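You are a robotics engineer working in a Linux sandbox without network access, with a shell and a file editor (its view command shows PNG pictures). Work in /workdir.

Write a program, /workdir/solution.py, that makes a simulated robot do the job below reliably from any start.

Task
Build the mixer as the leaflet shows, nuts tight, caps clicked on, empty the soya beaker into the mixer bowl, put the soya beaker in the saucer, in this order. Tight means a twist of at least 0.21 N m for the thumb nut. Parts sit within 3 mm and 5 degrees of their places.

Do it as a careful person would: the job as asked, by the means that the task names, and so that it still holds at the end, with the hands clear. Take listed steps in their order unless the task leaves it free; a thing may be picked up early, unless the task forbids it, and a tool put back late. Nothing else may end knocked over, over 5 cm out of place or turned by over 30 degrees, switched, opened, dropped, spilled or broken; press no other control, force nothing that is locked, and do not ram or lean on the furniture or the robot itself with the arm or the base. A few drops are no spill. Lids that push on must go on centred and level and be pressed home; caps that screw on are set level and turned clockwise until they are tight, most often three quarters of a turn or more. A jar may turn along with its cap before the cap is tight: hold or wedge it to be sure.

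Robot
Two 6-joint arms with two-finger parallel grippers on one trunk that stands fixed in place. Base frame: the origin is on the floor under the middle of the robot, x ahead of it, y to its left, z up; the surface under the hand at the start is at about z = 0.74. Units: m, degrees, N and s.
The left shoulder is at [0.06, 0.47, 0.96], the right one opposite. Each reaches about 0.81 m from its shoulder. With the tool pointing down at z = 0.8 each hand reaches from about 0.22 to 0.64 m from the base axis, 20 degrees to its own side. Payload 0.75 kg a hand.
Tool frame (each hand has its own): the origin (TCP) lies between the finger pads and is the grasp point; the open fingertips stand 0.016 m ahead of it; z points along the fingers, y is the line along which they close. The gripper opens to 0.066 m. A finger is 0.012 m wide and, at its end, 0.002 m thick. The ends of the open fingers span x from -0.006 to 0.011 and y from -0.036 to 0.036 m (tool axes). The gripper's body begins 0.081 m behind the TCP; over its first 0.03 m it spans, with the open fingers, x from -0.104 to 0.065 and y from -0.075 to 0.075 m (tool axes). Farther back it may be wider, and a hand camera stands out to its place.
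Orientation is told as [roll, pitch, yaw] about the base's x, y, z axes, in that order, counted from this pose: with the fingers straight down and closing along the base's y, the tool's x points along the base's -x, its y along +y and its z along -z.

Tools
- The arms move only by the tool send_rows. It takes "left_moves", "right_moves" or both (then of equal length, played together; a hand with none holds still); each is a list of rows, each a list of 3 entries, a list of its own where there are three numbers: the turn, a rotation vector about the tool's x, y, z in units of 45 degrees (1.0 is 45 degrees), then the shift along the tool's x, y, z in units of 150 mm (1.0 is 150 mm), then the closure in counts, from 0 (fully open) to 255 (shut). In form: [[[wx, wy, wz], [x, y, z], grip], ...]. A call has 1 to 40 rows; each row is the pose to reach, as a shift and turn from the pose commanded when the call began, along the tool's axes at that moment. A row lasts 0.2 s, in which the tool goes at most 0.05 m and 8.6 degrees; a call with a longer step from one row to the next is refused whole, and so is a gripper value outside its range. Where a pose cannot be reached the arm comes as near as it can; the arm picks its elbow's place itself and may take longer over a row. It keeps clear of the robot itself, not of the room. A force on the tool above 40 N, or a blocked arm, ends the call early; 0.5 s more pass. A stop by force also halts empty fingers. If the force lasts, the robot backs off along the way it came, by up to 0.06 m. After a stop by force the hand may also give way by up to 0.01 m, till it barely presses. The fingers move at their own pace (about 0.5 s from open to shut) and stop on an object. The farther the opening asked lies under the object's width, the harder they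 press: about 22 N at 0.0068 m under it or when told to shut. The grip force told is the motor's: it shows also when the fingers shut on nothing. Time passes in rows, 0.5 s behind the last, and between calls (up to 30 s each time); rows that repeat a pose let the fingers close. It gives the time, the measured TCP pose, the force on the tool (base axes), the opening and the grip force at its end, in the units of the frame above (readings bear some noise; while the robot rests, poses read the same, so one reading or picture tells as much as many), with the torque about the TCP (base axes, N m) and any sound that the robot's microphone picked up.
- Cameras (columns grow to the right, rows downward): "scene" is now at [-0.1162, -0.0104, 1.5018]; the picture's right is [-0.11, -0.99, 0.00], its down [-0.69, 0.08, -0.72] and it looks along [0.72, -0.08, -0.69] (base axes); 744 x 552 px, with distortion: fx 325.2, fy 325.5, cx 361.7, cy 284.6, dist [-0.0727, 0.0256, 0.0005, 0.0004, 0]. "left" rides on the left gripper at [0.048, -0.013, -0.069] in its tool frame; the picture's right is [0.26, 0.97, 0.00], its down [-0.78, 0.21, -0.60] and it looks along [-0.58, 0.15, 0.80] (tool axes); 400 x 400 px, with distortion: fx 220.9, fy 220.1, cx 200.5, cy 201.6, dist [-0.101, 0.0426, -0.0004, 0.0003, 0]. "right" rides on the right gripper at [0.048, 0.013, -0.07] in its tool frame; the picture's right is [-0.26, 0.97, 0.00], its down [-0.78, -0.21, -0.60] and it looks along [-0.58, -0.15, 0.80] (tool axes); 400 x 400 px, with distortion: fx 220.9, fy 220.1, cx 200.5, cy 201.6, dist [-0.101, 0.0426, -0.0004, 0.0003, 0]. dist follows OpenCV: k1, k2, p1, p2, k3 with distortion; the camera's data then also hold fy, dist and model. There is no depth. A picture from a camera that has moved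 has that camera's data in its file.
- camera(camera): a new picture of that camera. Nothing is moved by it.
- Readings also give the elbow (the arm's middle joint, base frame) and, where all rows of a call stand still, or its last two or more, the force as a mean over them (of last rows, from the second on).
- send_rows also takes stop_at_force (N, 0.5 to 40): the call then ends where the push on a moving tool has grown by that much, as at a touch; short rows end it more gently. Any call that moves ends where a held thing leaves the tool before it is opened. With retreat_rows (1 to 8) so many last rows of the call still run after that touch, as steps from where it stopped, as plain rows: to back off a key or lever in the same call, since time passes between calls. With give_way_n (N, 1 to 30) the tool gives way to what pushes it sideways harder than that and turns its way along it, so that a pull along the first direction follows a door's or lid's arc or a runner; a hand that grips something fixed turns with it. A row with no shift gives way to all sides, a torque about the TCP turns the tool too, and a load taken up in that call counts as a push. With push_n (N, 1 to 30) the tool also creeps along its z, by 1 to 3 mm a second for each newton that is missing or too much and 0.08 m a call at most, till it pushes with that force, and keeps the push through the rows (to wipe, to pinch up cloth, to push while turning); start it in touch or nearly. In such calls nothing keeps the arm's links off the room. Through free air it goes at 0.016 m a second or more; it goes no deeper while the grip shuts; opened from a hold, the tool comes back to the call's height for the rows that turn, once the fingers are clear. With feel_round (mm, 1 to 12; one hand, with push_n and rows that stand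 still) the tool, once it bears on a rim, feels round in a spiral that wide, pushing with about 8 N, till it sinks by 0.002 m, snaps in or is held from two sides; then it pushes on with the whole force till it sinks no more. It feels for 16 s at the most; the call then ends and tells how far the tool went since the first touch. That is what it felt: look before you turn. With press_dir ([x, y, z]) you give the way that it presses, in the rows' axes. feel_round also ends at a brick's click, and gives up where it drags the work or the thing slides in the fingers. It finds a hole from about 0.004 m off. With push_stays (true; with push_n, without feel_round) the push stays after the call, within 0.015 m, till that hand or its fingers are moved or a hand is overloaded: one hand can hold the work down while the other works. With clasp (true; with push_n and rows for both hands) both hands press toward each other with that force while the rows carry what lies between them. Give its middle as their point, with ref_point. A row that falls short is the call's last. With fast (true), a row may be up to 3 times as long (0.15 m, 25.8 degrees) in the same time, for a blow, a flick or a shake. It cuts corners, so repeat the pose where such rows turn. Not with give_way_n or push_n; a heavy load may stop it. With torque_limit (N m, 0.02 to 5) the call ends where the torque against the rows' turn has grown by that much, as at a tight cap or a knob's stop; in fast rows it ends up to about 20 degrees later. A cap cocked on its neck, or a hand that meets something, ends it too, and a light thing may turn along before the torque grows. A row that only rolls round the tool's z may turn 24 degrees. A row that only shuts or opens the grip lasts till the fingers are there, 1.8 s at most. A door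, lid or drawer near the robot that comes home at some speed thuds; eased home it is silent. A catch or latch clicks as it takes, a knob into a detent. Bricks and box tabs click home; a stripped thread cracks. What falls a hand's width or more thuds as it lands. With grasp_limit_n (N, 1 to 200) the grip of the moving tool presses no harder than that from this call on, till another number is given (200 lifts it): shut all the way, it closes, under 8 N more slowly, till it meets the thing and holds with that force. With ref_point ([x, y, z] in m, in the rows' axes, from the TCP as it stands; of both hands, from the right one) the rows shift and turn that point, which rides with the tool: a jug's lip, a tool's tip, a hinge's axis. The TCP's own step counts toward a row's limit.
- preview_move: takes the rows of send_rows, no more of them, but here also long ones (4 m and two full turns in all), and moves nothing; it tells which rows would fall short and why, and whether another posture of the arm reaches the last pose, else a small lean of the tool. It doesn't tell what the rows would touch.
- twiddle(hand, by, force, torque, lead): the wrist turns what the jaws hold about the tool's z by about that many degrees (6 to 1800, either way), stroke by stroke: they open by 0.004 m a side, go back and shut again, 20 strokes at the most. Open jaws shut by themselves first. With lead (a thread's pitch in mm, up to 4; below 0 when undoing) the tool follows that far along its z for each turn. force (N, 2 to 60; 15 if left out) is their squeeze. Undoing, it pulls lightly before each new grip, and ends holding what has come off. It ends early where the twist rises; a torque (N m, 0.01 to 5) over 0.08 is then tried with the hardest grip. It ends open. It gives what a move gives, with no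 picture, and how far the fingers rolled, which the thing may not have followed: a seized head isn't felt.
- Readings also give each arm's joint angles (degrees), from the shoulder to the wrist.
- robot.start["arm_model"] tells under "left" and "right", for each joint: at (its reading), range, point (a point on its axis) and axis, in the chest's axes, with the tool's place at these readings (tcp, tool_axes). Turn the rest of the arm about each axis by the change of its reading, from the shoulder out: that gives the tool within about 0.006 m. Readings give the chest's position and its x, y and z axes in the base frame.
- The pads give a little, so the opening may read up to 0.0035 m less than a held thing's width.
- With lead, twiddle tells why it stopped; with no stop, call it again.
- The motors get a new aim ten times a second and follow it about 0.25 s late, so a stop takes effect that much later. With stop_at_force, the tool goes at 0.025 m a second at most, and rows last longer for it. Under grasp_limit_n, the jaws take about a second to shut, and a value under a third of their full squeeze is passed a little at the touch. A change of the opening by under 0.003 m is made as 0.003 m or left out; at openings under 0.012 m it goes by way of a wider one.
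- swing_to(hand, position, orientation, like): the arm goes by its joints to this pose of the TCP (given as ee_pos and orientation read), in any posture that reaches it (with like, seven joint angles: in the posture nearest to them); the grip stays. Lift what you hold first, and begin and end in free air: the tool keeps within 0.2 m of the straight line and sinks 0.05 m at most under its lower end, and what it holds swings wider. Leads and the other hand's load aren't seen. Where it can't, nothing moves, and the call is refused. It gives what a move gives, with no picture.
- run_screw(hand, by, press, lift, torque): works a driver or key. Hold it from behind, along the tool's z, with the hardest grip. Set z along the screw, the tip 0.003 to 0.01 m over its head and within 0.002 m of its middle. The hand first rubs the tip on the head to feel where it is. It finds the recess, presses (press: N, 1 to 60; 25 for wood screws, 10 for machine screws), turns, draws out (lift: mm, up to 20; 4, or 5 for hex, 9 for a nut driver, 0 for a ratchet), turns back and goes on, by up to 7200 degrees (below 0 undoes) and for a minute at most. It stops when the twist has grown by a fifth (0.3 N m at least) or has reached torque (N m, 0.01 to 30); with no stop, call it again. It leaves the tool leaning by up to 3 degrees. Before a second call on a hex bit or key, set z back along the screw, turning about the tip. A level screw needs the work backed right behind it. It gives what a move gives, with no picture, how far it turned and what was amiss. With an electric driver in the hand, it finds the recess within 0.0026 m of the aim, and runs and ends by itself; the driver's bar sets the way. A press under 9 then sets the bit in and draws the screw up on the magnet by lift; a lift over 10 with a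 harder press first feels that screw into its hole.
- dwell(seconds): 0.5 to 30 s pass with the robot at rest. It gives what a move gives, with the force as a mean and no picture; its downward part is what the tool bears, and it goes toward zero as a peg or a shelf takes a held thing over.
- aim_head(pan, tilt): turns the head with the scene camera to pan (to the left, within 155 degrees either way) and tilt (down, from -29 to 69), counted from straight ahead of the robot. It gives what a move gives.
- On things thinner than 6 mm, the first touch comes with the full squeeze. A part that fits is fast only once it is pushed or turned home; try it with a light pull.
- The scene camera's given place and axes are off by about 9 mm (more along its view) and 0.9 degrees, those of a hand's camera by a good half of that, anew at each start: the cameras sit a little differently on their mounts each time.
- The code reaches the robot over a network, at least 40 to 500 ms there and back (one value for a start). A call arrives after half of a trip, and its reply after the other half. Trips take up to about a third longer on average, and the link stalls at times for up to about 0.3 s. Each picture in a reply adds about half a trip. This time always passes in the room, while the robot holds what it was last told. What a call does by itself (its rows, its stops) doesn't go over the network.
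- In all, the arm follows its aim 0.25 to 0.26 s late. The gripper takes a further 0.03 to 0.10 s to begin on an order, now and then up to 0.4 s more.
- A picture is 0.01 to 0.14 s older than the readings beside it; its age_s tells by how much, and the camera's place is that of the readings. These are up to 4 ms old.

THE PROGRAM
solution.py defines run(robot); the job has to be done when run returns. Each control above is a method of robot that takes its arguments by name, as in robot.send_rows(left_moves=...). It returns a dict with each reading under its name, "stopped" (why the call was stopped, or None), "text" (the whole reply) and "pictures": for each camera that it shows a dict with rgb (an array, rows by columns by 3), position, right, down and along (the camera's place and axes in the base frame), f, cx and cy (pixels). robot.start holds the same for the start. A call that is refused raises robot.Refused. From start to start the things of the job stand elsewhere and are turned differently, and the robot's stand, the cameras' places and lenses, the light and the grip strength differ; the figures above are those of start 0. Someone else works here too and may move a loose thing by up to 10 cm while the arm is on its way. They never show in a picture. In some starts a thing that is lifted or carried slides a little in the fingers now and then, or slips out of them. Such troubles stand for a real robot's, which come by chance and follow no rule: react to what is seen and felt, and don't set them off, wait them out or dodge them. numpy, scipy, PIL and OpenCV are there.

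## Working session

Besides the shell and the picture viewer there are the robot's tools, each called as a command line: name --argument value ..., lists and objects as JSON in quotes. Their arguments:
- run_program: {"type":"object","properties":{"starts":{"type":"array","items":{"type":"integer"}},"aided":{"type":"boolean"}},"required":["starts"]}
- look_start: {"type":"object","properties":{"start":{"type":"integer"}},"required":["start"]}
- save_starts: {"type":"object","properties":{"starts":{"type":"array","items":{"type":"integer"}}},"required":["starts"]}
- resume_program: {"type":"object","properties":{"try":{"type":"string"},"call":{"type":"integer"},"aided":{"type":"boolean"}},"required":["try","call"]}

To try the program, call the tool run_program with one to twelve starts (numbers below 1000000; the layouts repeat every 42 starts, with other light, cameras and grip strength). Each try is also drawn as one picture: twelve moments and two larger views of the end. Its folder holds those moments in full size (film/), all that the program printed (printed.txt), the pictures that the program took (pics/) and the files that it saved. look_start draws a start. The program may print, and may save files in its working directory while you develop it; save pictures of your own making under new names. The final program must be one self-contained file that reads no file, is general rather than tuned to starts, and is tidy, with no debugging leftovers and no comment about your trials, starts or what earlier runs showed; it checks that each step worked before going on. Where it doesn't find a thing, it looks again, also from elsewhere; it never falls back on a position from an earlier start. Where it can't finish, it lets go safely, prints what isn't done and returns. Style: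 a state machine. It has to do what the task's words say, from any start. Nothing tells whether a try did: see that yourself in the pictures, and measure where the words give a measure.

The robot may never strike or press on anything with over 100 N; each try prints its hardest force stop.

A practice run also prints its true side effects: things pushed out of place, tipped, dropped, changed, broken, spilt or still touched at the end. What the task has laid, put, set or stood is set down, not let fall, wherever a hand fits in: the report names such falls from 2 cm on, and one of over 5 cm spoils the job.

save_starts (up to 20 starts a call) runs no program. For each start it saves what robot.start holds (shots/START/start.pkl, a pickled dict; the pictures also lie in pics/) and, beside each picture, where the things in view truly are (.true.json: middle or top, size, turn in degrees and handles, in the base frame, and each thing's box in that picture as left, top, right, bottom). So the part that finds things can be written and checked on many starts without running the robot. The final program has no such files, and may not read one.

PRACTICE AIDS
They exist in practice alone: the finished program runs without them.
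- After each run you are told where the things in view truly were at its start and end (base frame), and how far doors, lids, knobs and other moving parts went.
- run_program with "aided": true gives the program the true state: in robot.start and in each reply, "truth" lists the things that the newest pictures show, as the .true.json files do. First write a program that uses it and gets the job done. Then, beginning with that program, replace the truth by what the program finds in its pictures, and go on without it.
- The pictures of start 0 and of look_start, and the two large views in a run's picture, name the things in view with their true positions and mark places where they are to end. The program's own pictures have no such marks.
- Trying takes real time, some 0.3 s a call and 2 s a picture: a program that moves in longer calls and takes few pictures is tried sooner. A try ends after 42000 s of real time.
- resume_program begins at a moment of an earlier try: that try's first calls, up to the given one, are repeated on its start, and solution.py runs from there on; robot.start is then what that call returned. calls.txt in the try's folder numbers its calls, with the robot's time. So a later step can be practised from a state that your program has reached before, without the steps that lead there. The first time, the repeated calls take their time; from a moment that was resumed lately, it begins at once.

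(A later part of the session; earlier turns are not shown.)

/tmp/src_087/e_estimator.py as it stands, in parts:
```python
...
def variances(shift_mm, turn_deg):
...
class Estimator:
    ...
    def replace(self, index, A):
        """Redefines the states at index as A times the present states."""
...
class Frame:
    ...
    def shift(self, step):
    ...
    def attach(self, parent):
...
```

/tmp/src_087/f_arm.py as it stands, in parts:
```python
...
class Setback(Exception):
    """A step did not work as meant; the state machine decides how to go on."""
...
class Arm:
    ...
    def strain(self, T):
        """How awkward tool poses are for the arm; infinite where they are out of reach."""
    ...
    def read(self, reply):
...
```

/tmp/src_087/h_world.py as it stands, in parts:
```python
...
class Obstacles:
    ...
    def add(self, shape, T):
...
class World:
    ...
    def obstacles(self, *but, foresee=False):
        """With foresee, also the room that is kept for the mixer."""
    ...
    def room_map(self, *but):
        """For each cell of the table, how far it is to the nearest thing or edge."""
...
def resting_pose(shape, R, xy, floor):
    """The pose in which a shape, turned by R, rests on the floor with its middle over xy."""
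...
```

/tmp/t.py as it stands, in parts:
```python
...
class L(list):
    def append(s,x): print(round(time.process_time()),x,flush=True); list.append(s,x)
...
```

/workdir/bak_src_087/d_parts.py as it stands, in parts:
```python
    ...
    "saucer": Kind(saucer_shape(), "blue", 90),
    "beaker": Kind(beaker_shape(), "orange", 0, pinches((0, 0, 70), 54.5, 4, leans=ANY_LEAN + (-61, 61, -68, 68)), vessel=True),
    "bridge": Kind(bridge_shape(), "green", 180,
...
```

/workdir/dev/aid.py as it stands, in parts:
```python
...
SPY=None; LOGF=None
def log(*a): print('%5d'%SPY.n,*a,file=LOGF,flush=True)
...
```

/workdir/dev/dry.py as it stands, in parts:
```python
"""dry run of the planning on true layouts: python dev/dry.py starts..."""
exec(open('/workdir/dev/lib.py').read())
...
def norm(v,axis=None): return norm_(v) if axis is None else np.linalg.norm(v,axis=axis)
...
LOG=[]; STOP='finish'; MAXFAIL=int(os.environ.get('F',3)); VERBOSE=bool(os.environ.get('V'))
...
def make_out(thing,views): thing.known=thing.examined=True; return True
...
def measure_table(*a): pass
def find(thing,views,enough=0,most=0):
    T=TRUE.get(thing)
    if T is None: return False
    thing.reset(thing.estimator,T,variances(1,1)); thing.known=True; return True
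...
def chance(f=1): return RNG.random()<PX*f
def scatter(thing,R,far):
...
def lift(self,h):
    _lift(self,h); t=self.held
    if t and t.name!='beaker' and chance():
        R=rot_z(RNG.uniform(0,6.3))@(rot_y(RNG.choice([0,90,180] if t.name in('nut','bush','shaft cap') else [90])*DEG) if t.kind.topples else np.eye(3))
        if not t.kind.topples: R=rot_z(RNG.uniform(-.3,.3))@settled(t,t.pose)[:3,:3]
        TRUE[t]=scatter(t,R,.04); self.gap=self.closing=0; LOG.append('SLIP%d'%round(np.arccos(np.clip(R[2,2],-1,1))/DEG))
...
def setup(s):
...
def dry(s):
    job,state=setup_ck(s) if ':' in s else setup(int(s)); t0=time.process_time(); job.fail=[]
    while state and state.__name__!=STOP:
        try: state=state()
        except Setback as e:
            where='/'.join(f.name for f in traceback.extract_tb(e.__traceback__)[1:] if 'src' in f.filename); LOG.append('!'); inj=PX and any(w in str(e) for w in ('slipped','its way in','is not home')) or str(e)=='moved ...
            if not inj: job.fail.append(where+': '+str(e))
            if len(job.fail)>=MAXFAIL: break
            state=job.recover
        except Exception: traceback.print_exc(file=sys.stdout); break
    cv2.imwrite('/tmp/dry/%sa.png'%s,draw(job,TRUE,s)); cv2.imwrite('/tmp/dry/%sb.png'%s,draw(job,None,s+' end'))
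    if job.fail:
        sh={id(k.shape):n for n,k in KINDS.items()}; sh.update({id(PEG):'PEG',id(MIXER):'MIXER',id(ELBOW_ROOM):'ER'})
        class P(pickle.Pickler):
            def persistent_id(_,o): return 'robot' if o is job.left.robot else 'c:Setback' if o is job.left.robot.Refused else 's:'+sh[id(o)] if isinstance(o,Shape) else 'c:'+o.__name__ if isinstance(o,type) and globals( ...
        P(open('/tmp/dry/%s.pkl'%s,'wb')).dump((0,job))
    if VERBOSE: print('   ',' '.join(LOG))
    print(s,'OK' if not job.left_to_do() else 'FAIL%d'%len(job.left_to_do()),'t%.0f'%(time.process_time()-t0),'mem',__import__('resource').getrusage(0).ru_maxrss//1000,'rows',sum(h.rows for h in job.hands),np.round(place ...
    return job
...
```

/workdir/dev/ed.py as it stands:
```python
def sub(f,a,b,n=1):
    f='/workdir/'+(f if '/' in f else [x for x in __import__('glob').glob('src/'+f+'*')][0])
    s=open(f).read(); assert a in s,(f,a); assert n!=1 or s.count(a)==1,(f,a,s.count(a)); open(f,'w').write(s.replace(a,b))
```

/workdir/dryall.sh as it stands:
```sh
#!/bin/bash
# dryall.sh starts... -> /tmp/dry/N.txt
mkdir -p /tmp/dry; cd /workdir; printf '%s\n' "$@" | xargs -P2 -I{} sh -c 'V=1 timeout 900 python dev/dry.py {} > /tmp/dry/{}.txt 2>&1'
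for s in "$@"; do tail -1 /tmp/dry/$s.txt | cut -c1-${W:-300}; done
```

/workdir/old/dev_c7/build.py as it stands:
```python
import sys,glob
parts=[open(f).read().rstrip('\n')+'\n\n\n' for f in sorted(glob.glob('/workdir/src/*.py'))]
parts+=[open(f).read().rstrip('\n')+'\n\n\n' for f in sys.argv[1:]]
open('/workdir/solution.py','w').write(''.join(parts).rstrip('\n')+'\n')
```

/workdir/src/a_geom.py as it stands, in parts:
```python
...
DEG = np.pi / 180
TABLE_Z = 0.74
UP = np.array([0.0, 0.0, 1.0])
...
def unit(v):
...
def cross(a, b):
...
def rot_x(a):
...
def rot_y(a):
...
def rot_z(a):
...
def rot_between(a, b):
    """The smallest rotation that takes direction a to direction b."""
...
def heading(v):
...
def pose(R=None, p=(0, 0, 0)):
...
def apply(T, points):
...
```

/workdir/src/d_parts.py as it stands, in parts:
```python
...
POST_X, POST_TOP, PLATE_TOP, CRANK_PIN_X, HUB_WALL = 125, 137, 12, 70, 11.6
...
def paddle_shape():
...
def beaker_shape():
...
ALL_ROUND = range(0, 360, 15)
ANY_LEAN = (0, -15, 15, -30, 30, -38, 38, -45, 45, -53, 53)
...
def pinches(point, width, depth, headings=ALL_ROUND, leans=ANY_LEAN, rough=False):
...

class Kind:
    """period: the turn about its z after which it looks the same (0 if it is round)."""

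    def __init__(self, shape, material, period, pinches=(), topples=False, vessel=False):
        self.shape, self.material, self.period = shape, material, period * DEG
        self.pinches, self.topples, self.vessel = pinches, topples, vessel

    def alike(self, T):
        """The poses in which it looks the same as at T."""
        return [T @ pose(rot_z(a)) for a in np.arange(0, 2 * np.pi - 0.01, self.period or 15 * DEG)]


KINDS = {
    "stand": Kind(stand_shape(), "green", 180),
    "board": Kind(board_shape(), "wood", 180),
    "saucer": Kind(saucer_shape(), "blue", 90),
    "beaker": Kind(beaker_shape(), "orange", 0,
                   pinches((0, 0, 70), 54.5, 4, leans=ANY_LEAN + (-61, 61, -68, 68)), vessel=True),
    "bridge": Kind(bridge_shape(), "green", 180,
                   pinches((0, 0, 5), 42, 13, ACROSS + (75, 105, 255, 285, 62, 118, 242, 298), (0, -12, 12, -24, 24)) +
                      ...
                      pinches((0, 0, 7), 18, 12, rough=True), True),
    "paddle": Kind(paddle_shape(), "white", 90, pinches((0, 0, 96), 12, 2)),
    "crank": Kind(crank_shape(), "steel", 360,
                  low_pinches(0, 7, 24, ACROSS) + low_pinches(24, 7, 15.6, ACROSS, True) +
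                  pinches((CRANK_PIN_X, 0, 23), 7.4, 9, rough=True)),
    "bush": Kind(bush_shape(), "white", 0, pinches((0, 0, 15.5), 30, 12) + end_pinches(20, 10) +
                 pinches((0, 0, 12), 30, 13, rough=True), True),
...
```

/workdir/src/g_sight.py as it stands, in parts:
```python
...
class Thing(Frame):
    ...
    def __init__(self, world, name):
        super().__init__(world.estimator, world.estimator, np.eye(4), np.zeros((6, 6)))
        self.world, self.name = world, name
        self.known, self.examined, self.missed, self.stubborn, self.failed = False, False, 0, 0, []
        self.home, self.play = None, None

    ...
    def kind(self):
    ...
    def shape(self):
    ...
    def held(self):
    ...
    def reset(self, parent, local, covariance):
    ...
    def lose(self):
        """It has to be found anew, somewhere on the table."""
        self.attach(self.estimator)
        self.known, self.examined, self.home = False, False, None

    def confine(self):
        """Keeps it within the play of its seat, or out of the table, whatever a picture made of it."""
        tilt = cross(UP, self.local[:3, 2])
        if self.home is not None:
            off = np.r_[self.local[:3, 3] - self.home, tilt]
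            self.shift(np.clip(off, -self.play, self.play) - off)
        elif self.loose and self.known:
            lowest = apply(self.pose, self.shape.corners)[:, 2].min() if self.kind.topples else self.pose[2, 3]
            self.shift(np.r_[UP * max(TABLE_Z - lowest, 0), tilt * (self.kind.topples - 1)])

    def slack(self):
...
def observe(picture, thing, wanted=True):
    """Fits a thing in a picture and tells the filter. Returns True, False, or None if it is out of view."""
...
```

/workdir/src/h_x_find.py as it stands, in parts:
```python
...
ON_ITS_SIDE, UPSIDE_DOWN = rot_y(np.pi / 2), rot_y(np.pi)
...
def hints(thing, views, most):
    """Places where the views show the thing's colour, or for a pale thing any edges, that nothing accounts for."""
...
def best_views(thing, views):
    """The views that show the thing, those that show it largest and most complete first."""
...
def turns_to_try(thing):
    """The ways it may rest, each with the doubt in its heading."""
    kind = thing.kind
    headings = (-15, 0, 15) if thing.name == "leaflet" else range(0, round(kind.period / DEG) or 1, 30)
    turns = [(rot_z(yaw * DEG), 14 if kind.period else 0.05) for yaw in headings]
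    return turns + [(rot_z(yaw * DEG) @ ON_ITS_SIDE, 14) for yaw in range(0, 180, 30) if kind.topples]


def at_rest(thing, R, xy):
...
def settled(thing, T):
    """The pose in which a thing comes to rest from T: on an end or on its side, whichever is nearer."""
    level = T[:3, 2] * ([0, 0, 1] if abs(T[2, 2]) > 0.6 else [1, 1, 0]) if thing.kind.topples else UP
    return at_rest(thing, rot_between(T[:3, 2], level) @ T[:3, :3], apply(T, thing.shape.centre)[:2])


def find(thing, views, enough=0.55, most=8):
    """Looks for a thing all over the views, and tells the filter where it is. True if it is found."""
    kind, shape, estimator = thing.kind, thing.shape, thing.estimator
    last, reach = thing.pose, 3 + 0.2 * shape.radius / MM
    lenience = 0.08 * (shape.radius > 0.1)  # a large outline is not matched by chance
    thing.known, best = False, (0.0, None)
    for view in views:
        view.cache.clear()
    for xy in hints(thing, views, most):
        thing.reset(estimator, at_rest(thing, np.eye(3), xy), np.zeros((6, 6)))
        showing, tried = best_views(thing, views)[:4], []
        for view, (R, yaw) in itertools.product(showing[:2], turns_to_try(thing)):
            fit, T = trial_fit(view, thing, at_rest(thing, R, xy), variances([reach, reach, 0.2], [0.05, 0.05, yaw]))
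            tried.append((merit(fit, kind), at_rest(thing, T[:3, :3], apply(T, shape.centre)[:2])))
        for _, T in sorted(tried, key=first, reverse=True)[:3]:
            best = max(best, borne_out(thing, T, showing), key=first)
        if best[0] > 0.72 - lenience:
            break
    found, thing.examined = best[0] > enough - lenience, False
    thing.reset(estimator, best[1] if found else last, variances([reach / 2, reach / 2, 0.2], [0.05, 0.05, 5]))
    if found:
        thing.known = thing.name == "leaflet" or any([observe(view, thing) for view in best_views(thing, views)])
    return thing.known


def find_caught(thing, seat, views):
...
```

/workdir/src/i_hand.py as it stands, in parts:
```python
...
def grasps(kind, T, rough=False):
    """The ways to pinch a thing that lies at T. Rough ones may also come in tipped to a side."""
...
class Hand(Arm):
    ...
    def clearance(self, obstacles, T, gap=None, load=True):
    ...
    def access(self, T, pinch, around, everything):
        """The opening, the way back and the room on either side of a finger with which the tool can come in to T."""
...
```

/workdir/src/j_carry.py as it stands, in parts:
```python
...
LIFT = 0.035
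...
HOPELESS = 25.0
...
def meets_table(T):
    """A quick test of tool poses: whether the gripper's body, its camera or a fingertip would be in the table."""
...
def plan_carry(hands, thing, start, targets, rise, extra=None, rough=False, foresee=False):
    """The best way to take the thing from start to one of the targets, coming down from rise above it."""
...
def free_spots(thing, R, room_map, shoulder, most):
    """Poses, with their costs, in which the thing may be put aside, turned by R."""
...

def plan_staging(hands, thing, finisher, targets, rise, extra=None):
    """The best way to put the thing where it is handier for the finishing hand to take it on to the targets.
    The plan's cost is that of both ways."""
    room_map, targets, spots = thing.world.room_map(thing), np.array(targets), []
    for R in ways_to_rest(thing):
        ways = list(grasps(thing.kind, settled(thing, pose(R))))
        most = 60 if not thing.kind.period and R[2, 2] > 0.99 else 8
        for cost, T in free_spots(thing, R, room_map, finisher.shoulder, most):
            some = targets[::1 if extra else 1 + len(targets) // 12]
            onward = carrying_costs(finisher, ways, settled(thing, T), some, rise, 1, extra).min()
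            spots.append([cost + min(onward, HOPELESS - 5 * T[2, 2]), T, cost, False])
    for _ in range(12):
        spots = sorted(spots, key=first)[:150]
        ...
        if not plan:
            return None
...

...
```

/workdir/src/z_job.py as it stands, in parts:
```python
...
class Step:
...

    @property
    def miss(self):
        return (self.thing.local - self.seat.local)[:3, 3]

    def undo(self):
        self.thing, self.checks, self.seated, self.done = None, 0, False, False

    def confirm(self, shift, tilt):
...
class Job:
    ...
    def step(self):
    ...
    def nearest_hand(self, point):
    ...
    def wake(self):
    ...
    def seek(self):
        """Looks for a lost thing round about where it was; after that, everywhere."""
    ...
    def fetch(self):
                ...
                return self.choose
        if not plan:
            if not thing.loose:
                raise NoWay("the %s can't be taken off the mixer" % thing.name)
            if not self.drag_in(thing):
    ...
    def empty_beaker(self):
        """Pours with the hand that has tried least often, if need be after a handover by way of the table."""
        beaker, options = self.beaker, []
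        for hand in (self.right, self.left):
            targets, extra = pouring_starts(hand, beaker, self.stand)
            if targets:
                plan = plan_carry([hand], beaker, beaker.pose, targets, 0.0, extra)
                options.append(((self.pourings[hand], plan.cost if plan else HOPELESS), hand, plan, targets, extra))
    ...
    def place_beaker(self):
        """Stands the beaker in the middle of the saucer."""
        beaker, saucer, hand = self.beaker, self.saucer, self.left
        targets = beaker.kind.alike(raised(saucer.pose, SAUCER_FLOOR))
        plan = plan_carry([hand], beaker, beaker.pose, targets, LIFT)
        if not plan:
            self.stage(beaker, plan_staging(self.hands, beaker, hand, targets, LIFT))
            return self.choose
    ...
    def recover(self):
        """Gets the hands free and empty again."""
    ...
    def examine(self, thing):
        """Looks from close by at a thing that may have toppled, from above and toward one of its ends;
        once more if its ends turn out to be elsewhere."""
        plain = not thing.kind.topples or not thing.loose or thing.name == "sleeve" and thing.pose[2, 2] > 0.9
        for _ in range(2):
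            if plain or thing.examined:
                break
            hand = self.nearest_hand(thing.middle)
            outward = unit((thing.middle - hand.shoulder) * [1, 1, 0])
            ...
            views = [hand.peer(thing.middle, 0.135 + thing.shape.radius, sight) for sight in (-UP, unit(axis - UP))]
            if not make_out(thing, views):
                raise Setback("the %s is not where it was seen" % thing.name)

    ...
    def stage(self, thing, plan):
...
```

```bash
cd /workdir && python - <<'E'
exec(open('dev/ed.py').read())
sub('d_parts','''class Kind:
    """period: the turn about its z after which it looks the same (0 if it is round)."""

    def __init__(self, shape, material, period, pinches=(), topples=False, vessel=False):
        self.shape, self.material, self.period = shape, material, period * DEG
        self.pinches, self.topples, self.vessel = pinches, topples, vessel

    def alike(self, T):
        """The poses in which it looks the same as at T."""
        return [T @ pose(rot_z(a)) for a in np.arange(0, 2 * np.pi - 0.01, self.period or 15 * DEG)]
''','''class Kind:
    """period: the turn about its z after which it looks the same (0 if it is round).
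    topples: it may lie or lean anyhow. falls: the few ways in which it may lie after a fall."""

    def __init__(self, shape, material, period, pinches=(), topples=False, vessel=False, falls=()):
        self.shape, self.material, self.period = shape, material, period * DEG
        self.pinches, self.topples, self.vessel, self.falls = pinches, topples, vessel, falls
        self.ups = np.array([UP] + [T[2, :3] for R in falls for T in self.alike(pose(R))])

    def alike(self, T):
        """The poses in which it looks the same as at T."""
        return [T @ pose(rot_z(a)) for a in np.arange(0, 2 * np.pi - 0.01, self.period or 15 * DEG)]

    def upward(self, T):
        """The direction that will point up once it has come to rest from T."""
        if not self.topples:
            return T[:3, :3] @ self.ups[np.argmax(self.ups @ T[2, :3])]
        return T[:3, 2] * np.sign(T[2, 2]) if abs(T[2, 2]) > 0.6 else unit(UP - T[:3, 2] * T[2, 2])
''')
sub('d_parts','''leans=ANY_LEAN + (-61, 61, -68, 68)), vessel=True),''','''leans=ANY_LEAN + (-61, 61, -68, 68)),
                   vessel=True, falls=[rot_y(87.2 * DEG)]),''')
sub('d_parts','''    "beaker": Kind(beaker_shape(), "orange", 0,
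                   pinches(''','''    "beaker": Kind(beaker_shape(), "orange", 0, pinches(''')
sub('d_parts','''    "paddle": Kind(paddle_shape(), "white", 90, pinches((0, 0, 96), 12, 2)),
''','''    "paddle": Kind(paddle_shape(), "white", 90,
                   pinches((0, 0, 96), 12, 2) + pinches((0, 0, 85), 12, 6, range(45, 360, 90), rough=True),
                   falls=[rot_y(109.5 * DEG) @ rot_z(45 * DEG)]),
''')
sub('d_parts','''                  pinches((CRANK_PIN_X, 0, 23), 7.4, 9, rough=True)),
''','''                  pinches((CRANK_PIN_X, 0, 23), 7.4, 9, rough=True) +
                  pinches((CRANK_PIN_X, 0, 24), 7.4, 12, (0, 180), rough=True),
                  falls=[rot_y(3.6 * DEG) @ rot_x(roll * DEG) for roll in (90, -90)]),
''')
sub('g_sight','''        self.known, self.examined, self.missed, self.stubborn, self.failed = False, False, 0, 0, []
''','''        self.known = self.examined = self.upset = False
        self.missed, self.stubborn, self.failed = 0, 0, []
''')
sub('g_sight','''    @property
    def middle(self):
''','''    @property
    def fallen(self):
        return bool(self.kind.falls) and self.loose and self.pose[2, 2] < 0.5

    @property
    def middle(self):
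''')
sub('g_sight','''        """It has to be found anew, somewhere on the table."""
        self.attach(self.estimator)
        self.known, self.examined, self.home = False, False, None
''','''        """It has to be found anew, somewhere on the table and any way up."""
        self.attach(self.estimator)
        self.known, self.examined, self.upset, self.home = False, False, True, None
''')
sub('g_sight','''        tilt = cross(UP, self.local[:3, 2])
        if self.home is not None:
            off = np.r_[self.local[:3, 3] - self.home, tilt]
            self.shift(np.clip(off, -self.play, self.play) - off)
        elif self.loose and self.known:
            lowest = apply(self.pose, self.shape.corners)[:, 2].min() if self.kind.topples else self.pose[2, 3]
            self.shift(np.r_[UP * max(TABLE_Z - lowest, 0), tilt * (self.kind.topples - 1)])
''','''        T = self.local
        if self.home is not None:
            off = np.r_[T[:3, 3] - self.home, cross(UP, T[:3, 2])]
            self.shift(np.clip(off, -self.play, self.play) - off)
        elif self.loose and self.known:
            upward = UP if self.kind.topples else self.kind.upward(T)
            lowest = T[2, 3] + min(0, (self.shape.corners @ (upward @ T[:3, :3])).min())
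            self.shift(np.r_[UP * max(TABLE_Z - lowest, 0), cross(upward, UP)])
''')
sub('h_x_find','''    return turns + [(rot_z(yaw * DEG) @ ON_ITS_SIDE, 14) for yaw in range(0, 180, 30) if kind.topples]
''','''    turns += [(rot_z(yaw * DEG) @ R, 14) for R in kind.falls for yaw in range(0, 360, 30) if thing.upset]
    return turns + [(rot_z(yaw * DEG) @ ON_ITS_SIDE, 14) for yaw in range(0, 180, 30) if kind.topples]
''')
sub('h_x_find','''    """The pose in which a thing comes to rest from T: on an end or on its side, whichever is nearer."""
    level = T[:3, 2] * ([0, 0, 1] if abs(T[2, 2]) > 0.6 else [1, 1, 0]) if thing.kind.topples else UP
    return at_rest(thing, rot_between(T[:3, 2], level) @ T[:3, :3], apply(T, thing.shape.centre)[:2])
''','''    """The pose in which a thing comes to rest from T."""
    return at_rest(thing, rot_between(thing.kind.upward(T), UP) @ T[:3, :3], apply(T, thing.shape.centre)[:2])
''')
sub('h_x_find','''def find(thing, views, enough=0.55, most=8):
    """Looks for a thing all over the views, and tells the filter where it is. True if it is found."""
''','''def find(thing, views, enough=0.55, most=8, places=None):
    """Looks for a thing at some places or all over the views, and tells the filter where it is. True if it is found."""
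''')
sub('h_x_find','''    for xy in hints(thing, views, most):
''','''    for xy in places or hints(thing, views, most):
''')
sub('h_x_find','''any([observe(view, thing) for view in best_views(thing, views)])
    return thing.known
''','''any([observe(view, thing) for view in best_views(thing, views)])
    thing.upset |= not thing.known
    return thing.known
''')
sub('j_carry','''        if not plan:
            return None
        spot = next(''','''        if not plan:
            return plan_turning(hands, thing, room_map) if thing.fallen else None
        spot = next(''')
sub('j_carry','''def plan_staging(''','''def plan_turning(hands, thing, room_map):
    """A way to lay a fallen thing with its top toward a shoulder, so that it can be stood up next."""
    shoulder = min((hand.shoulder for hand in hands), key=lambda shoulder: norm(shoulder - thing.middle))
    spots = [(cost - 3 * T[:2, 2] @ unit((shoulder - T[:3, 3])[:2]), T) for yaw in ALL_ROUND
             for cost, T in free_spots(thing, rot_z(yaw * DEG) @ thing.pose[:3, :3], room_map, shoulder, 8)]
    costs, targets = zip(*spots)
    return plan_carry(hands, thing, thing.pose, targets, LIFT, lambda _: HOPELESS + np.array(costs), rough=True)


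def plan_staging(''')
sub('z_job','''        plain = not thing.kind.topples or not thing.loose or thing.name == "sleeve" and thing.pose[2, 2] > 0.9
        for _ in range(2):
            if plain or thing.examined:
                break
''','''        kind, on_peg = thing.kind, thing.name == "sleeve" and thing.pose[2, 2] > 0.9
        doubtful = thing.loose and (kind.topples and not on_peg or kind.falls and thing.upset)
        for _ in range(2):
            if thing.examined or not doubtful:
                break
''')
sub('z_job','''            if not make_out(thing, views):
                raise Setback(''','''            if kind.topples:
                make_out(thing, views)
            else:
                thing.examined = find(thing, views, places=[thing.middle[:2]])
            if not thing.known:
                raise Setback(''')
sub('z_job','''        beaker, options = self.beaker, []
        for hand in''','''        beaker, options = self.beaker, []
        if beaker.fallen:
            self.doubts.append("the beaker has fallen over, and its beans may be spilt")
            return self.give_up
        for hand in''')
sub('z_job','''        beaker, saucer, hand = self.beaker, self.saucer, self.left
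''','''        beaker, saucer, hand = self.beaker, self.saucer, self.left
        self.examine(beaker)
''')
s=open('dev/dry.py').read()
s=s.replace("def find(thing,views,enough=0,most=0):","def find(thing,views,enough=0,most=0,places=0):")
s=s.replace("""    if t and t.name!='beaker' and chance():""","""    FALL=os.environ.get('FALL')
    if t and FALL and t.kind.falls and not t.__dict__.get('fell') and (t.name!='beaker' or t.world.job.poured):
        t.fell=1; R=rot_z(RNG.uniform(0,6.3))@t.kind.falls[RNG.integers(len(t.kind.falls))]
        TRUE[t]=scatter(t,R,.04); self.gap=self.closing=0; LOG.append('FELL(%d,%d,%d)'%(*apply(TRUE[t],t.shape.centre)[:2]*1e3,heading(R[:,2])/DEG))
    elif t and t.name!='beaker' and chance():""")
s=s.replace("t0=time.process_time(); job.fail=[]","t0=time.process_time(); job.fail=[]; job.world.job=job")
open('dev/dry.py','w').write(s)
E
python dev/build.py dev/aid.py; awk 'length>120{print FILENAME":"FNR": "$0}' src/*.py; F=0 ./dryall.sh 3 20; FALL=1 F=3 ./dryall.sh 21 5; for s in 21 5; do grep -o "\(paddle\|crank\|beaker\):[^ ]* FELL\( *[^ ]* \)\{1,5\}" /tmp/dry/$s.txt; done
```

```text
3 OK t48 mem 175 rows 6872 [ 413 -126  137] pulls 4 moves 5 
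20 OK t73 mem 173 rows 7321 [ 456 -133  131] pulls 7 moves 5 ['beaker:l5.9>(374,171)']
21 FAIL12 t67 mem 164 rows 3863 [ 456 -132  135] pulls 6 moves 10 ['paddle:r24.0>(620,-308)', 'paddle:r22.9>(620,-308)', 'paddle:r22.9>(620,-308)', 'paddle:r22.9>(620,-308)', 'paddle:r22.9>(620,-308)', 'paddle:r22.9>(620,-308)', 'paddle:r22.9>(620,-308)', 'paddle:r22.9>(620,-308)'] fetch/pick_up/che
5 FAIL5 t46 mem 153 rows 7073 [ 415 -119  -46] pulls 4 moves 11 ['paddle:r24.0>(653,-358)', 'crank:r23.1>(503,-513)', 'crank:r22.5>(503,-513)', 'crank:r22.5>(503,-513)', 'crank:r22.5>(503,-513)', 'crank:r22.5>(503,-513)', 'crank:r22.5>(503,-513)', 'crank:r22.5>(503,-513)', 'crank:r22.5>(503,-513)'] 
paddle:r0.0 FELL(599,-335,29) ! paddle:r24.0>(620,-308) paddle:r22.9>(620,-308) paddle:r22.9>(620,-308) 
paddle:r0.1 FELL(643,-379,-20) ! paddle:r24.0>(653,-358) paddle:r3.6>(596,-300) paddle:r0.0 
crank:r0.2 FELL(544,-562,-46) ! crank:r23.1>(503,-513) crank:r22.5>(503,-513) crank:r22.5>(503,-513) 
```

```bash
cd /workdir && cat > t68.py <<'E'
import sys
exec(open('/workdir/dev/dry.py').read().split("if __name__")[0])
job,_=setup(21); job.wake(); W=job.world
for name in sys.argv[1:]:
  t=W[name]; h=job.left if name=='beaker' else job.right
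  for r in (.33,.42,.52):
    xy=h.shoulder[:2]+r*np.array([.94,.34*h.sign]); out=[]
    for yaw in range(0,360,30):
        R=t.kind.falls[0]; R=rot_z(heading(xy-h.shoulder[:2])+yaw*DEG-heading(R[:,2]))@R
        t.reset(t.estimator,resting_pose(t.shape,R,xy,TABLE_Z),variances(1,1)); t.known=True
        tg=[resting_pose(t.shape,rot_z(a*DEG),h.shoulder[:2]+rr*np.array([.94,.34*h.sign]),TABLE_Z) for a in range(0,360,15) for rr in (.4,.5,.6)]
        p=plan_carry([h],t,t.pose,tg,LIFT,rough=True)
        out.append('%d:'%yaw+('%.1f/%d'%(p.cost,p.grasp.lean) if p else '-'))
        if yaw in (180,) and r==.52:
            ob=W.obstacles(t); ev=W.obstacles()
            for g in grasps(t.kind,t.pose,True):
                T=t.pose@g.entry
                if abs(T[2,1])<.1 and g.lean>25 and g.held[2,2]<0: print('   w%.0f d%.0f lean %d xdown %d'%(g.pinch.width*1e3,g.pinch.depth*1e3,g.lean,T[2,0]<0),'strain %.1f'%h.strain(T),meets_table(T),'clear %.1f'%(1e3*h.clearance(ob,T,.02)),bool(h.access(T,g.pinch,ob,ev)),'end',meets_table(tg[0]@g.held),'%.1f'%(1e3*h.clearance(ob,tg[0]@g.held,.02)),'%.1f'%min(h.strain(x@g.held) for x in tg))
    print(name,r,*out); t.known=False
E
python t68.py crank paddle beaker
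```

```text
crank 0.33 0:2.6/38 30:2.6/38 60:2.6/38 90:2.7/38 120:- 150:- 180:5.4/53 210:3.1/38 240:2.6/38 270:2.6/38 300:2.6/38 330:2.6/38
crank 0.42 0:2.8/38 30:2.6/38 60:2.6/38 90:2.6/38 120:2.7/38 150:3.4/58 180:5.4/53 210:3.0/38 240:2.6/38 270:2.6/38 300:2.7/38 330:2.8/38
   w7 d9 lean 30 xdown 0 strain inf False clear -0.4 False end True -2.3 0.3
   w7 d9 lean 38 xdown 0 strain inf False clear -0.3 False end False 11.1 0.1
   w7 d9 lean 58 xdown 0 strain inf False clear -0.6 False end False 11.1 0.1
   w7 d9 lean 45 xdown 0 strain inf True clear -15.0 False end False 13.8 0.0
   w7 d9 lean 62 xdown 0 strain inf True clear -15.9 False end False 13.8 0.0
   w7 d9 lean 53 xdown 0 strain inf True clear -34.1 False end False 13.8 0.0
   w7 d9 lean 68 xdown 0 strain inf True clear -33.2 False end False 13.8 0.0
   w7 d9 lean 44 xdown 0 strain inf False clear 1.3 False end True -46.0 1.4
   w7 d9 lean 46 xdown 0 strain inf False clear 0.4 False end True -25.8 0.7
   w7 d9 lean 53 xdown 0 strain inf False clear -0.0 False end True -2.3 0.3
   w7 d9 lean 58 xdown 0 strain inf False clear -0.1 False end False 11.1 0.1
   w7 d9 lean 62 xdown 0 strain inf True clear -12.5 False end False 13.8 0.0
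   w7 d9 lean 68 xdown 0 strain inf True clear -32.6 False end False 13.8 0.0
   w7 d9 lean 30 xdown 1 strain inf False clear -1.4 False end True -30.6 0.0
   w7 d9 lean 38 xdown 1 strain inf False clear -1.6 False end True -12.1 0.0
   w7 d9 lean 58 xdown 1 strain inf False clear -1.9 False end True -12.1 0.0
   w7 d9 lean 45 xdown 1 strain inf False clear -1.6 False end False 4.6 0.0
   w7 d9 lean 62 xdown 1 strain inf False clear -1.7 False end False 4.6 0.0
   w7 d9 lean 53 xdown 1 strain inf True clear -7.7 False end False 15.1 0.0
   w7 d9 lean 68 xdown 1 strain inf True clear -7.3 False end False 15.1 0.0
   w7 d9 lean 44 xdown 0 strain 0.0 False clear 1.3 True end True -88.0 0.4
   w7 d9 lean 46 xdown 1 strain 0.3 False clear -0.1 False end True -62.2 0.0
   w7 d9 lean 53 xdown 1 strain inf False clear -1.1 False end True -30.6 0.0
   w7 d9 lean 58 xdown 1 strain inf False clear -1.4 False end True -12.1 0.0
   w7 d9 lean 62 xdown 1 strain inf False clear -1.6 False end False 4.6 0.0
   w7 d9 lean 68 xdown 1 strain inf True clear -6.4 False end False 15.1 0.0
   w7 d12 lean 30 xdown 0 strain inf False clear 2.2 False end False 0.2 0.2
   w7 d12 lean 38 xdown 0 strain inf False clear 2.1 False end False 14.0 0.1
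   w7 d12 lean 58 xdown 0 strain inf False clear 1.8 False end False 14.0 0.1
   w7 d12 lean 45 xdown 0 strain inf True clear -12.9 False end False 16.9 0.0
   w7 d12 lean 62 xdown 0 strain inf True clear -13.8 False end False 16.9 0.0
   w7 d12 lean 53 xdown 0 strain inf True clear -32.3 False end False 17.2 0.0
   w7 d12 lean 68 xdown 0 strain inf True clear -31.4 False end False 17.2 0.0
   w7 d12 lean 30 xdown 1 strain inf False clear 1.2 False end True -28.1 0.0
   w7 d12 lean 38 xdown 1 strain inf False clear 0.8 False end True -9.3 0.0
   w7 d12 lean 58 xdown 1 strain inf False clear 0.5 False end True -9.3 0.0
   w7 d12 lean 45 xdown 1 strain inf False clear 0.6 False end False 7.7 0.0
   w7 d12 lean 62 xdown 1 strain inf False clear 0.4 False end False 7.7 0.0
   w7 d12 lean 53 xdown 1 strain inf True clear -5.9 False end False 18.5 0.0
   w7 d12 lean 68 xdown 1 strain inf True clear -5.5 False end False 18.5 0.0
crank 0.52 0:- 30:- 60:2.8/38 90:2.6/38 120:2.6/38 150:3.2/58 180:5.1/53 210:2.9/38 240:2.6/38 270:3.0/58 300:- 330:-
paddle 0.33 0:3.9/38 30:2.7/38 60:2.4/38 90:2.2/38 120:2.3/38 150:2.7/58 180:- 210:2.7/58 240:2.3/38 270:2.2/38 300:2.4/38 330:2.7/38
paddle 0.42 0:4.6/38 30:2.6/38 60:2.2/38 90:2.1/38 120:2.0/38 150:2.4/58 180:8.1/46 210:2.4/58 240:2.0/38 270:2.1/38 300:2.2/38 330:2.6/38
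   w12 d2 lean 30 xdown 0 strain inf False clear 0.8 False end False 30.0 0.4
   w12 d2 lean 38 xdown 0 strain inf False clear 1.4 False end False 30.0 0.2
   w12 d2 lean 45 xdown 0 strain inf True clear -8.5 False end False 30.0 0.1
   w12 d2 lean 53 xdown 0 strain inf True clear -26.9 False end False 30.0 0.0
   w12 d2 lean 30 xdown 1 strain inf False clear -0.3 False end False 1.1 0.0
   w12 d2 lean 38 xdown 1 strain inf False clear 0.1 False end False 15.5 0.0
   w12 d2 lean 45 xdown 1 strain inf False clear 0.7 False end False 29.4 0.0
   w12 d2 lean 53 xdown 1 strain inf True clear -3.0 False end False 30.0 0.0
   w12 d6 lean 30 xdown 0 strain inf False clear 7.9 False end False 29.2 0.4
   w12 d6 lean 38 xdown 0 strain inf False clear 8.2 False end False 30.0 0.3
   w12 d6 lean 45 xdown 0 strain inf True clear -2.0 False end False 30.0 0.1
   w12 d6 lean 53 xdown 0 strain inf True clear -20.8 False end False 30.0 0.0
   w12 d6 lean 30 xdown 1 strain inf False clear 6.8 False end True -9.2 0.0
   w12 d6 lean 38 xdown 1 strain inf False clear 6.9 False end False 5.8 0.0
   w12 d6 lean 45 xdown 1 strain inf False clear 7.2 False end False 20.1 0.0
   w12 d6 lean 53 xdown 1 strain inf False clear 3.1 False end False 30.0 0.0
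paddle 0.52 0:- 30:7.4/15 60:2.7/58 90:2.0/38 120:1.9/38 150:2.3/58 180:7.9/46 210:2.3/58 240:1.9/38 270:2.0/38 300:2.7/58 330:7.4/15
beaker 0.33 0:1.7/45 30:1.6/45 60:1.4/30 90:1.2/30 120:1.3/30 150:2.4/30 180:- 210:2.4/30 240:1.3/30 270:1.2/30 300:1.4/30 330:1.6/45
beaker 0.42 0:2.6/30 30:1.7/30 60:1.3/30 90:1.1/30 120:1.1/30 150:2.3/38 180:- 210:2.3/38 240:1.1/30 270:1.1/30 300:1.3/30 330:1.7/30
   w54 d4 lean 30 xdown 1 strain inf False clear 13.7 False end False 20.0 0.0
   w54 d4 lean 38 xdown 1 strain inf False clear 14.0 False end False 30.0 0.0
   w54 d4 lean 45 xdown 1 strain inf False clear 14.4 False end False 30.0 0.0
   w54 d4 lean 53 xdown 1 strain inf False clear 10.5 False end False 30.0 0.0
   w54 d4 lean 61 xdown 1 strain inf True clear -2.2 False end False 30.0 0.0
   w54 d4 lean 68 xdown 1 strain inf True clear -12.9 False end False 30.0 0.0
   w54 d4 lean 30 xdown 0 strain inf False clear 14.8 False end False 30.0 0.1
   w54 d4 lean 38 xdown 0 strain inf False clear 15.3 False end False 30.0 0.0
   w54 d4 lean 45 xdown 0 strain inf False clear 5.2 False end False 30.0 0.0
   w54 d4 lean 53 xdown 0 strain inf True clear -13.4 False end False 30.0 0.0
   w54 d4 lean 61 xdown 0 strain inf True clear -31.2 False end False 30.0 0.0
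   w54 d4 lean 68 xdown 0 strain inf True clear -45.8 False end False 30.0 0.0
beaker 0.52 0:5.7/0 30:5.7/0 60:4.0/15 90:1.0/30 120:1.0/30 150:1.6/30 180:- 210:1.6/30 240:1.0/30 270:1.0/30 300:4.0/15 330:5.7/0
```

```bash
cd /workdir && python - <<'E'
exec(open('dev/ed.py').read())
sub('j_carry','''    """A way to lay a fallen thing with its top toward a shoulder, so that it can be stood up next."""
''','''    """A way to lay a fallen thing across the line from the nearer shoulder, where it is easiest to stand up."""
''')
sub('j_carry','''(cost - 3 * T[:2, 2] @ unit((shoulder - T[:3, 3])[:2]), T)''','''(cost + 3 * abs(T[:2, 2] @ unit((shoulder - T[:3, 3])[:2])), T)''')
E
cat > fall.sh <<'E'
W=60 FALL=1 F=3 ./dryall.sh "$@"; for s in "$@"; do grep -o "\(paddle\|crank\|beaker\):[^ ]* FELL[^ ]* !\( \(drag_\)\?\(paddle\|crank\|beaker\)[:_][rl][^ ]*\| !\)*" /tmp/dry/$s.txt | tr '\n' '|'; echo; done
E
chmod +x fall.sh; ./fall.sh 21 5 8 13 27 33
```

```text
21 FAIL1 t76 mem 177 rows 7539 [ 456 -132  135] pulls 6 move
5 FAIL12 t42 mem 156 rows 3357 [ 415 -119  -46] pulls 4 move
8 FAIL1 t39 mem 169 rows 6808 [ 413 -104  137] pulls 2 moves
13 FAIL5 t36 mem 144 rows 6434 [ 442 -144  124] pulls 2 move
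27 FAIL1 t74 mem 177 rows 7286 [423 -98 138] pulls 4 moves 6
33 FAIL1 t61 mem 177 rows 7202 [382 -78 138] pulls 3 moves 6
paddle:r0.0 FELL(599,-335,29) ! paddle:r27.1>(614,-588) paddle:r6.8>(584,-324) paddle:r0.0|crank:r0.2 FELL(523,-510,99) ! crank:r3.0>(502,-396) crank:r0.2|beaker:l0.1 FELL(434,185,-1) !|
paddle:r0.1 FELL(643,-379,-20) ! paddle:r26.6>(582,-409) paddle:r25.8>(582,-409) paddle:r25.8>(582,-409) paddle:r25.8>(582,-409) paddle:r25.8>(582,-409) paddle:r25.8>(582,-409) paddle:r25.8>(582,-409) paddle:r25.8>(582,-409) ! !|
paddle:r0.0 FELL(575,-283,45) ! paddle:r26.4>(352,-540) paddle:r3.1>(416,-420) paddle:r0.0|crank:r0.2 FELL(455,-533,-22) ! crank:r3.0>(478,-576) crank:r0.2|beaker:l0.1 FELL(397,159,-84) !|
paddle:r0.0 FELL(481,-354,-151) ! paddle:r26.8>(520,-323) paddle:r2.2>(500,-384) paddle:r0.0|crank:r0.3 FELL(559,-569,-135) ! crank:r26.2>(472,-550) crank:r25.9>(472,-550) crank:r25.9>(472,-550) crank:r25.9>(472,-550) crank:r25.9>(472,-550) crank:r25.9>(472,-550) crank:r25.9>(472,-550) crank:r25.9>(472,-550) !|
paddle:r0.6 FELL(493,-306,0) !|crank:r0.2 FELL(563,-456,83) ! crank:r3.0>(466,-528) crank:r0.2|beaker:l0.2 FELL(351,225,168) !|
paddle:r0.0 FELL(557,-261,-75) ! paddle:r2.7>(524,-276) paddle:r0.0|crank:r0.2 FELL(479,-409,-149) ! crank:r4.5>(479,-476) crank:r0.2|beaker:l0.2 FELL(349,210,-45) !|
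```

```bash
cd /workdir && tail -8 /tmp/dry/8.txt | cut -c1-250; tail -8 /tmp/dry/27.txt | grep -o "paddle:r0.6.\{200\}"; python - <<'E'
exec(open('dev/ed.py').read())
s=open('src/j_carry.py').read()
i=s.index('def plan_turning'); j=s.index('def plan_staging')
s=s[:i]+'''def plan_turning(hands, thing, room_map, uprights):
    """A way to lay a fallen thing where it can be stood up, which is easiest across the line from a shoulder."""
    shoulder = min((hand.shoulder for hand in hands), key=lambda shoulder: norm(shoulder - thing.middle))
    spots = [(cost + abs(T[:2, 2] @ unit((shoulder - T[:3, 3])[:2])), T) for yaw in range(15, 360, 30)
             for cost, T in free_spots(thing, rot_z(yaw * DEG) @ thing.pose[:3, :3], room_map, shoulder, 8)]
    for _, T in sorted(spots, key=first):
        onward = plan_carry(hands, thing, T, uprights, LIFT, rough=True)
        plan = onward and onward.cost < 4 and plan_carry(hands, thing, thing.pose, [T], LIFT, rough=True)
        if plan:
            return plan._replace(cost=HOPELESS)
    return None


'''+s[j:]
s=s.replace("return plan_turning(hands, thing, room_map) if thing.fallen else None","return plan_turning(hands, thing, room_map, [T for T, _ in poses]) if spots and thing.fallen else None")
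open('src/j_carry.py','w').write(s)
E
```

```text
    bridge:r0.8>(608,-492) nut:r0.2>(440,-312) pullr17 pullr41 bowl:l0.1 paddle:r0.0 FELL(575,-283,45) ! paddle:r26.4>(352,-540) paddle:r3.1>(416,-420) paddle:r0.0 sleeve:r0.0 sleeve:r0.0 bridge:r0.1 bush:r0.2 nut:r0.2 nut:r0.1 crank:r0.2 FELL(455,-5
8 FAIL1 t39 mem 169 rows 6808 [ 413 -104  137] pulls 2 moves 5 ['paddle:r26.4>(352,-540)'] fetch/pick_up/check: the paddle slipped out of the fingers fetch/pick_up/check: the crank slipped out of the fingers place_beaker/pick_up/check: the beaker sli
paddle:r0.6 FELL(493,-306,0) ! pullr6 pulll32 pulll32 pullr-24 bowl:l0.1 paddle:r6.4>(488,-312) paddle:r0.0 sleeve:r0.0 sleeve:r0.0 bridge:r0.1 bush:r0.4 nut:r0.2 nut:r0.1 crank:r0.2 FELL(563,-456,83) ! crank:r3
```

```bash
cd /workdir && sed -i 's/F=3/F=6/' fall.sh && ./fall.sh 21 5 8 13 27 33 1 10
```

```text
21 OK t91 mem 181 rows 8170 [ 456 -132  135] pulls 6 moves 7
5 OK t55 mem 164 rows 8238 [ 415 -119  -46] pulls 4 moves 8 
8 OK t38 mem 168 rows 7362 [ 413 -104  137] pulls 2 moves 6 
13 OK t41 mem 177 rows 7909 [ 442 -144  124] pulls 2 moves 8
27 OK t68 mem 176 rows 7844 [423 -98 138] pulls 4 moves 7 ['
33 OK t54 mem 178 rows 7746 [382 -78 138] pulls 3 moves 7 ['
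1 OK t36 mem 172 rows 7257 [390 -88 -38] pulls 2 moves 6 ['p
10 OK t165 mem 180 rows 8467 [ 454 -130  128] pulls 5 moves 
paddle:r0.0 FELL(599,-335,29) ! paddle:r25.0>(628,-292) paddle:r5.9>(740,-468) paddle:r0.8|crank:r0.2 FELL(523,-510,99) ! crank:r3.0>(502,-396) crank:r0.2|beaker:l0.1 FELL(434,185,-1) ! beaker:l2.3>(424,317)|
paddle:r0.1 FELL(643,-379,-20) ! paddle:r25.0>(558,-278) paddle:r3.3>(596,-300) paddle:r0.0|crank:r0.2 FELL(544,-562,-46) ! crank:r25.0>(478,-483) crank:r3.1>(544,-459) crank:r0.2|beaker:l0.1 FELL(384,164,155) ! beaker:l10.6>(335,280)|
paddle:r0.0 FELL(575,-283,45) ! paddle:r25.0>(348,-570) paddle:r3.1>(416,-420) paddle:r0.0|crank:r0.2 FELL(455,-533,-22) ! crank:r3.0>(478,-576) crank:r0.2|beaker:l0.1 FELL(397,159,-84) ! beaker:l14.1>(320,267)|
paddle:r0.0 FELL(481,-354,-151) ! paddle:r25.0>(520,-323) paddle:r2.2>(500,-384) paddle:r0.0|crank:r0.3 FELL(559,-569,-135) ! crank:r25.0>(478,-390) crank:r2.9>(479,-560) crank:r0.2|beaker:r0.6 FELL(514,-452,120) ! beaker:r1.6>(404,144) beaker:l0.1>(338,257)|
paddle:r0.6 FELL(493,-306,0) !|crank:r0.2 FELL(563,-456,83) ! crank:r3.0>(466,-528) crank:r0.2|beaker:l0.2 FELL(351,225,168) ! beaker:l14.6>(326,342)|
paddle:r0.0 FELL(557,-261,-75) ! paddle:r2.7>(524,-276) paddle:r0.0|crank:r0.2 FELL(479,-409,-149) ! crank:r4.5>(479,-476) crank:r0.2|beaker:l0.2 FELL(349,210,-45) ! beaker:l5.2>(270,314)|
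paddle:r0.0 FELL(556,-279,3) ! paddle:r25.0>(516,-276) paddle:r2.5>(488,-312) paddle:r0.0|crank:r0.8 FELL(295,-582,9) ! crank:r2.9>(478,-576) crank:r0.2|beaker:l0.2 FELL(288,143,52) ! beaker:l1.6>(297,333)|
crank:r22.2 FELL(637,-252,-123) ! drag_crank_r20|paddle:r0.0 FELL(605,-336,-34) ! paddle:r25.0>(548,-322) paddle:r3.4>(584,-372) paddle:r0.0|beaker:l0.1 FELL(360,177,14) ! beaker:l1.9>(468,313)|
```

```bash
cd /workdir && python - <<'E'
exec(open('dev/ed.py').read())
sub('z_job','''        plan = plan_carry([hand], beaker, beaker.pose, targets, LIFT)
        if not plan:
''','''        plan = not beaker.fallen and plan_carry([hand], beaker, beaker.pose, targets, LIFT)
        if not plan:
''')
E
cat > dev/x.py <<'E'
FELLED=set()
def UNTIL(job,state):
    name=job.step.name if state.__name__=='fetch' else 'beaker' if state.__name__=='check_beaker' else None
    if name in('paddle','crank','beaker') and name not in FELLED:
        FELLED.add(name); t=job.world[name]; rm=job.world.room_map(t); h=job.nearest_hand(t.middle); rng=np.random.default_rng(SPY.n)
        sp=[(c+3*rng.random(),A) for R in t.kind.falls for yaw in ALL_ROUND for c,T in free_spots(t,rot_z(yaw*DEG)@R,rm,h.shoulder,6) for A in t.kind.alike(T)]
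        plan=plan_carry([h],t,t.pose,[T for c,T in sp],LIFT,lambda _:np.array([c for c,T in sp]),rough=True)
        log('PROBE lay',name,bool(plan))
        try: job.stage(t,plan)
        except Setback as e: log('PROBE SETBACK',e); job.recover()
        t.lose(); t.stubborn=0
        for k in range(5):
            if job.lost: s=job.seek(); s.__name__=='survey' and s()
        log('PROBE found',t.known,t.pose[:3,2],t.middle*1e3)
E
python dev/build.py dev/aid.py dev/x.py; F=0 ./dryall.sh 3
```

```text
3 OK t40 mem 175 rows 6872 [ 413 -126  137] pulls 4 moves 5 
```

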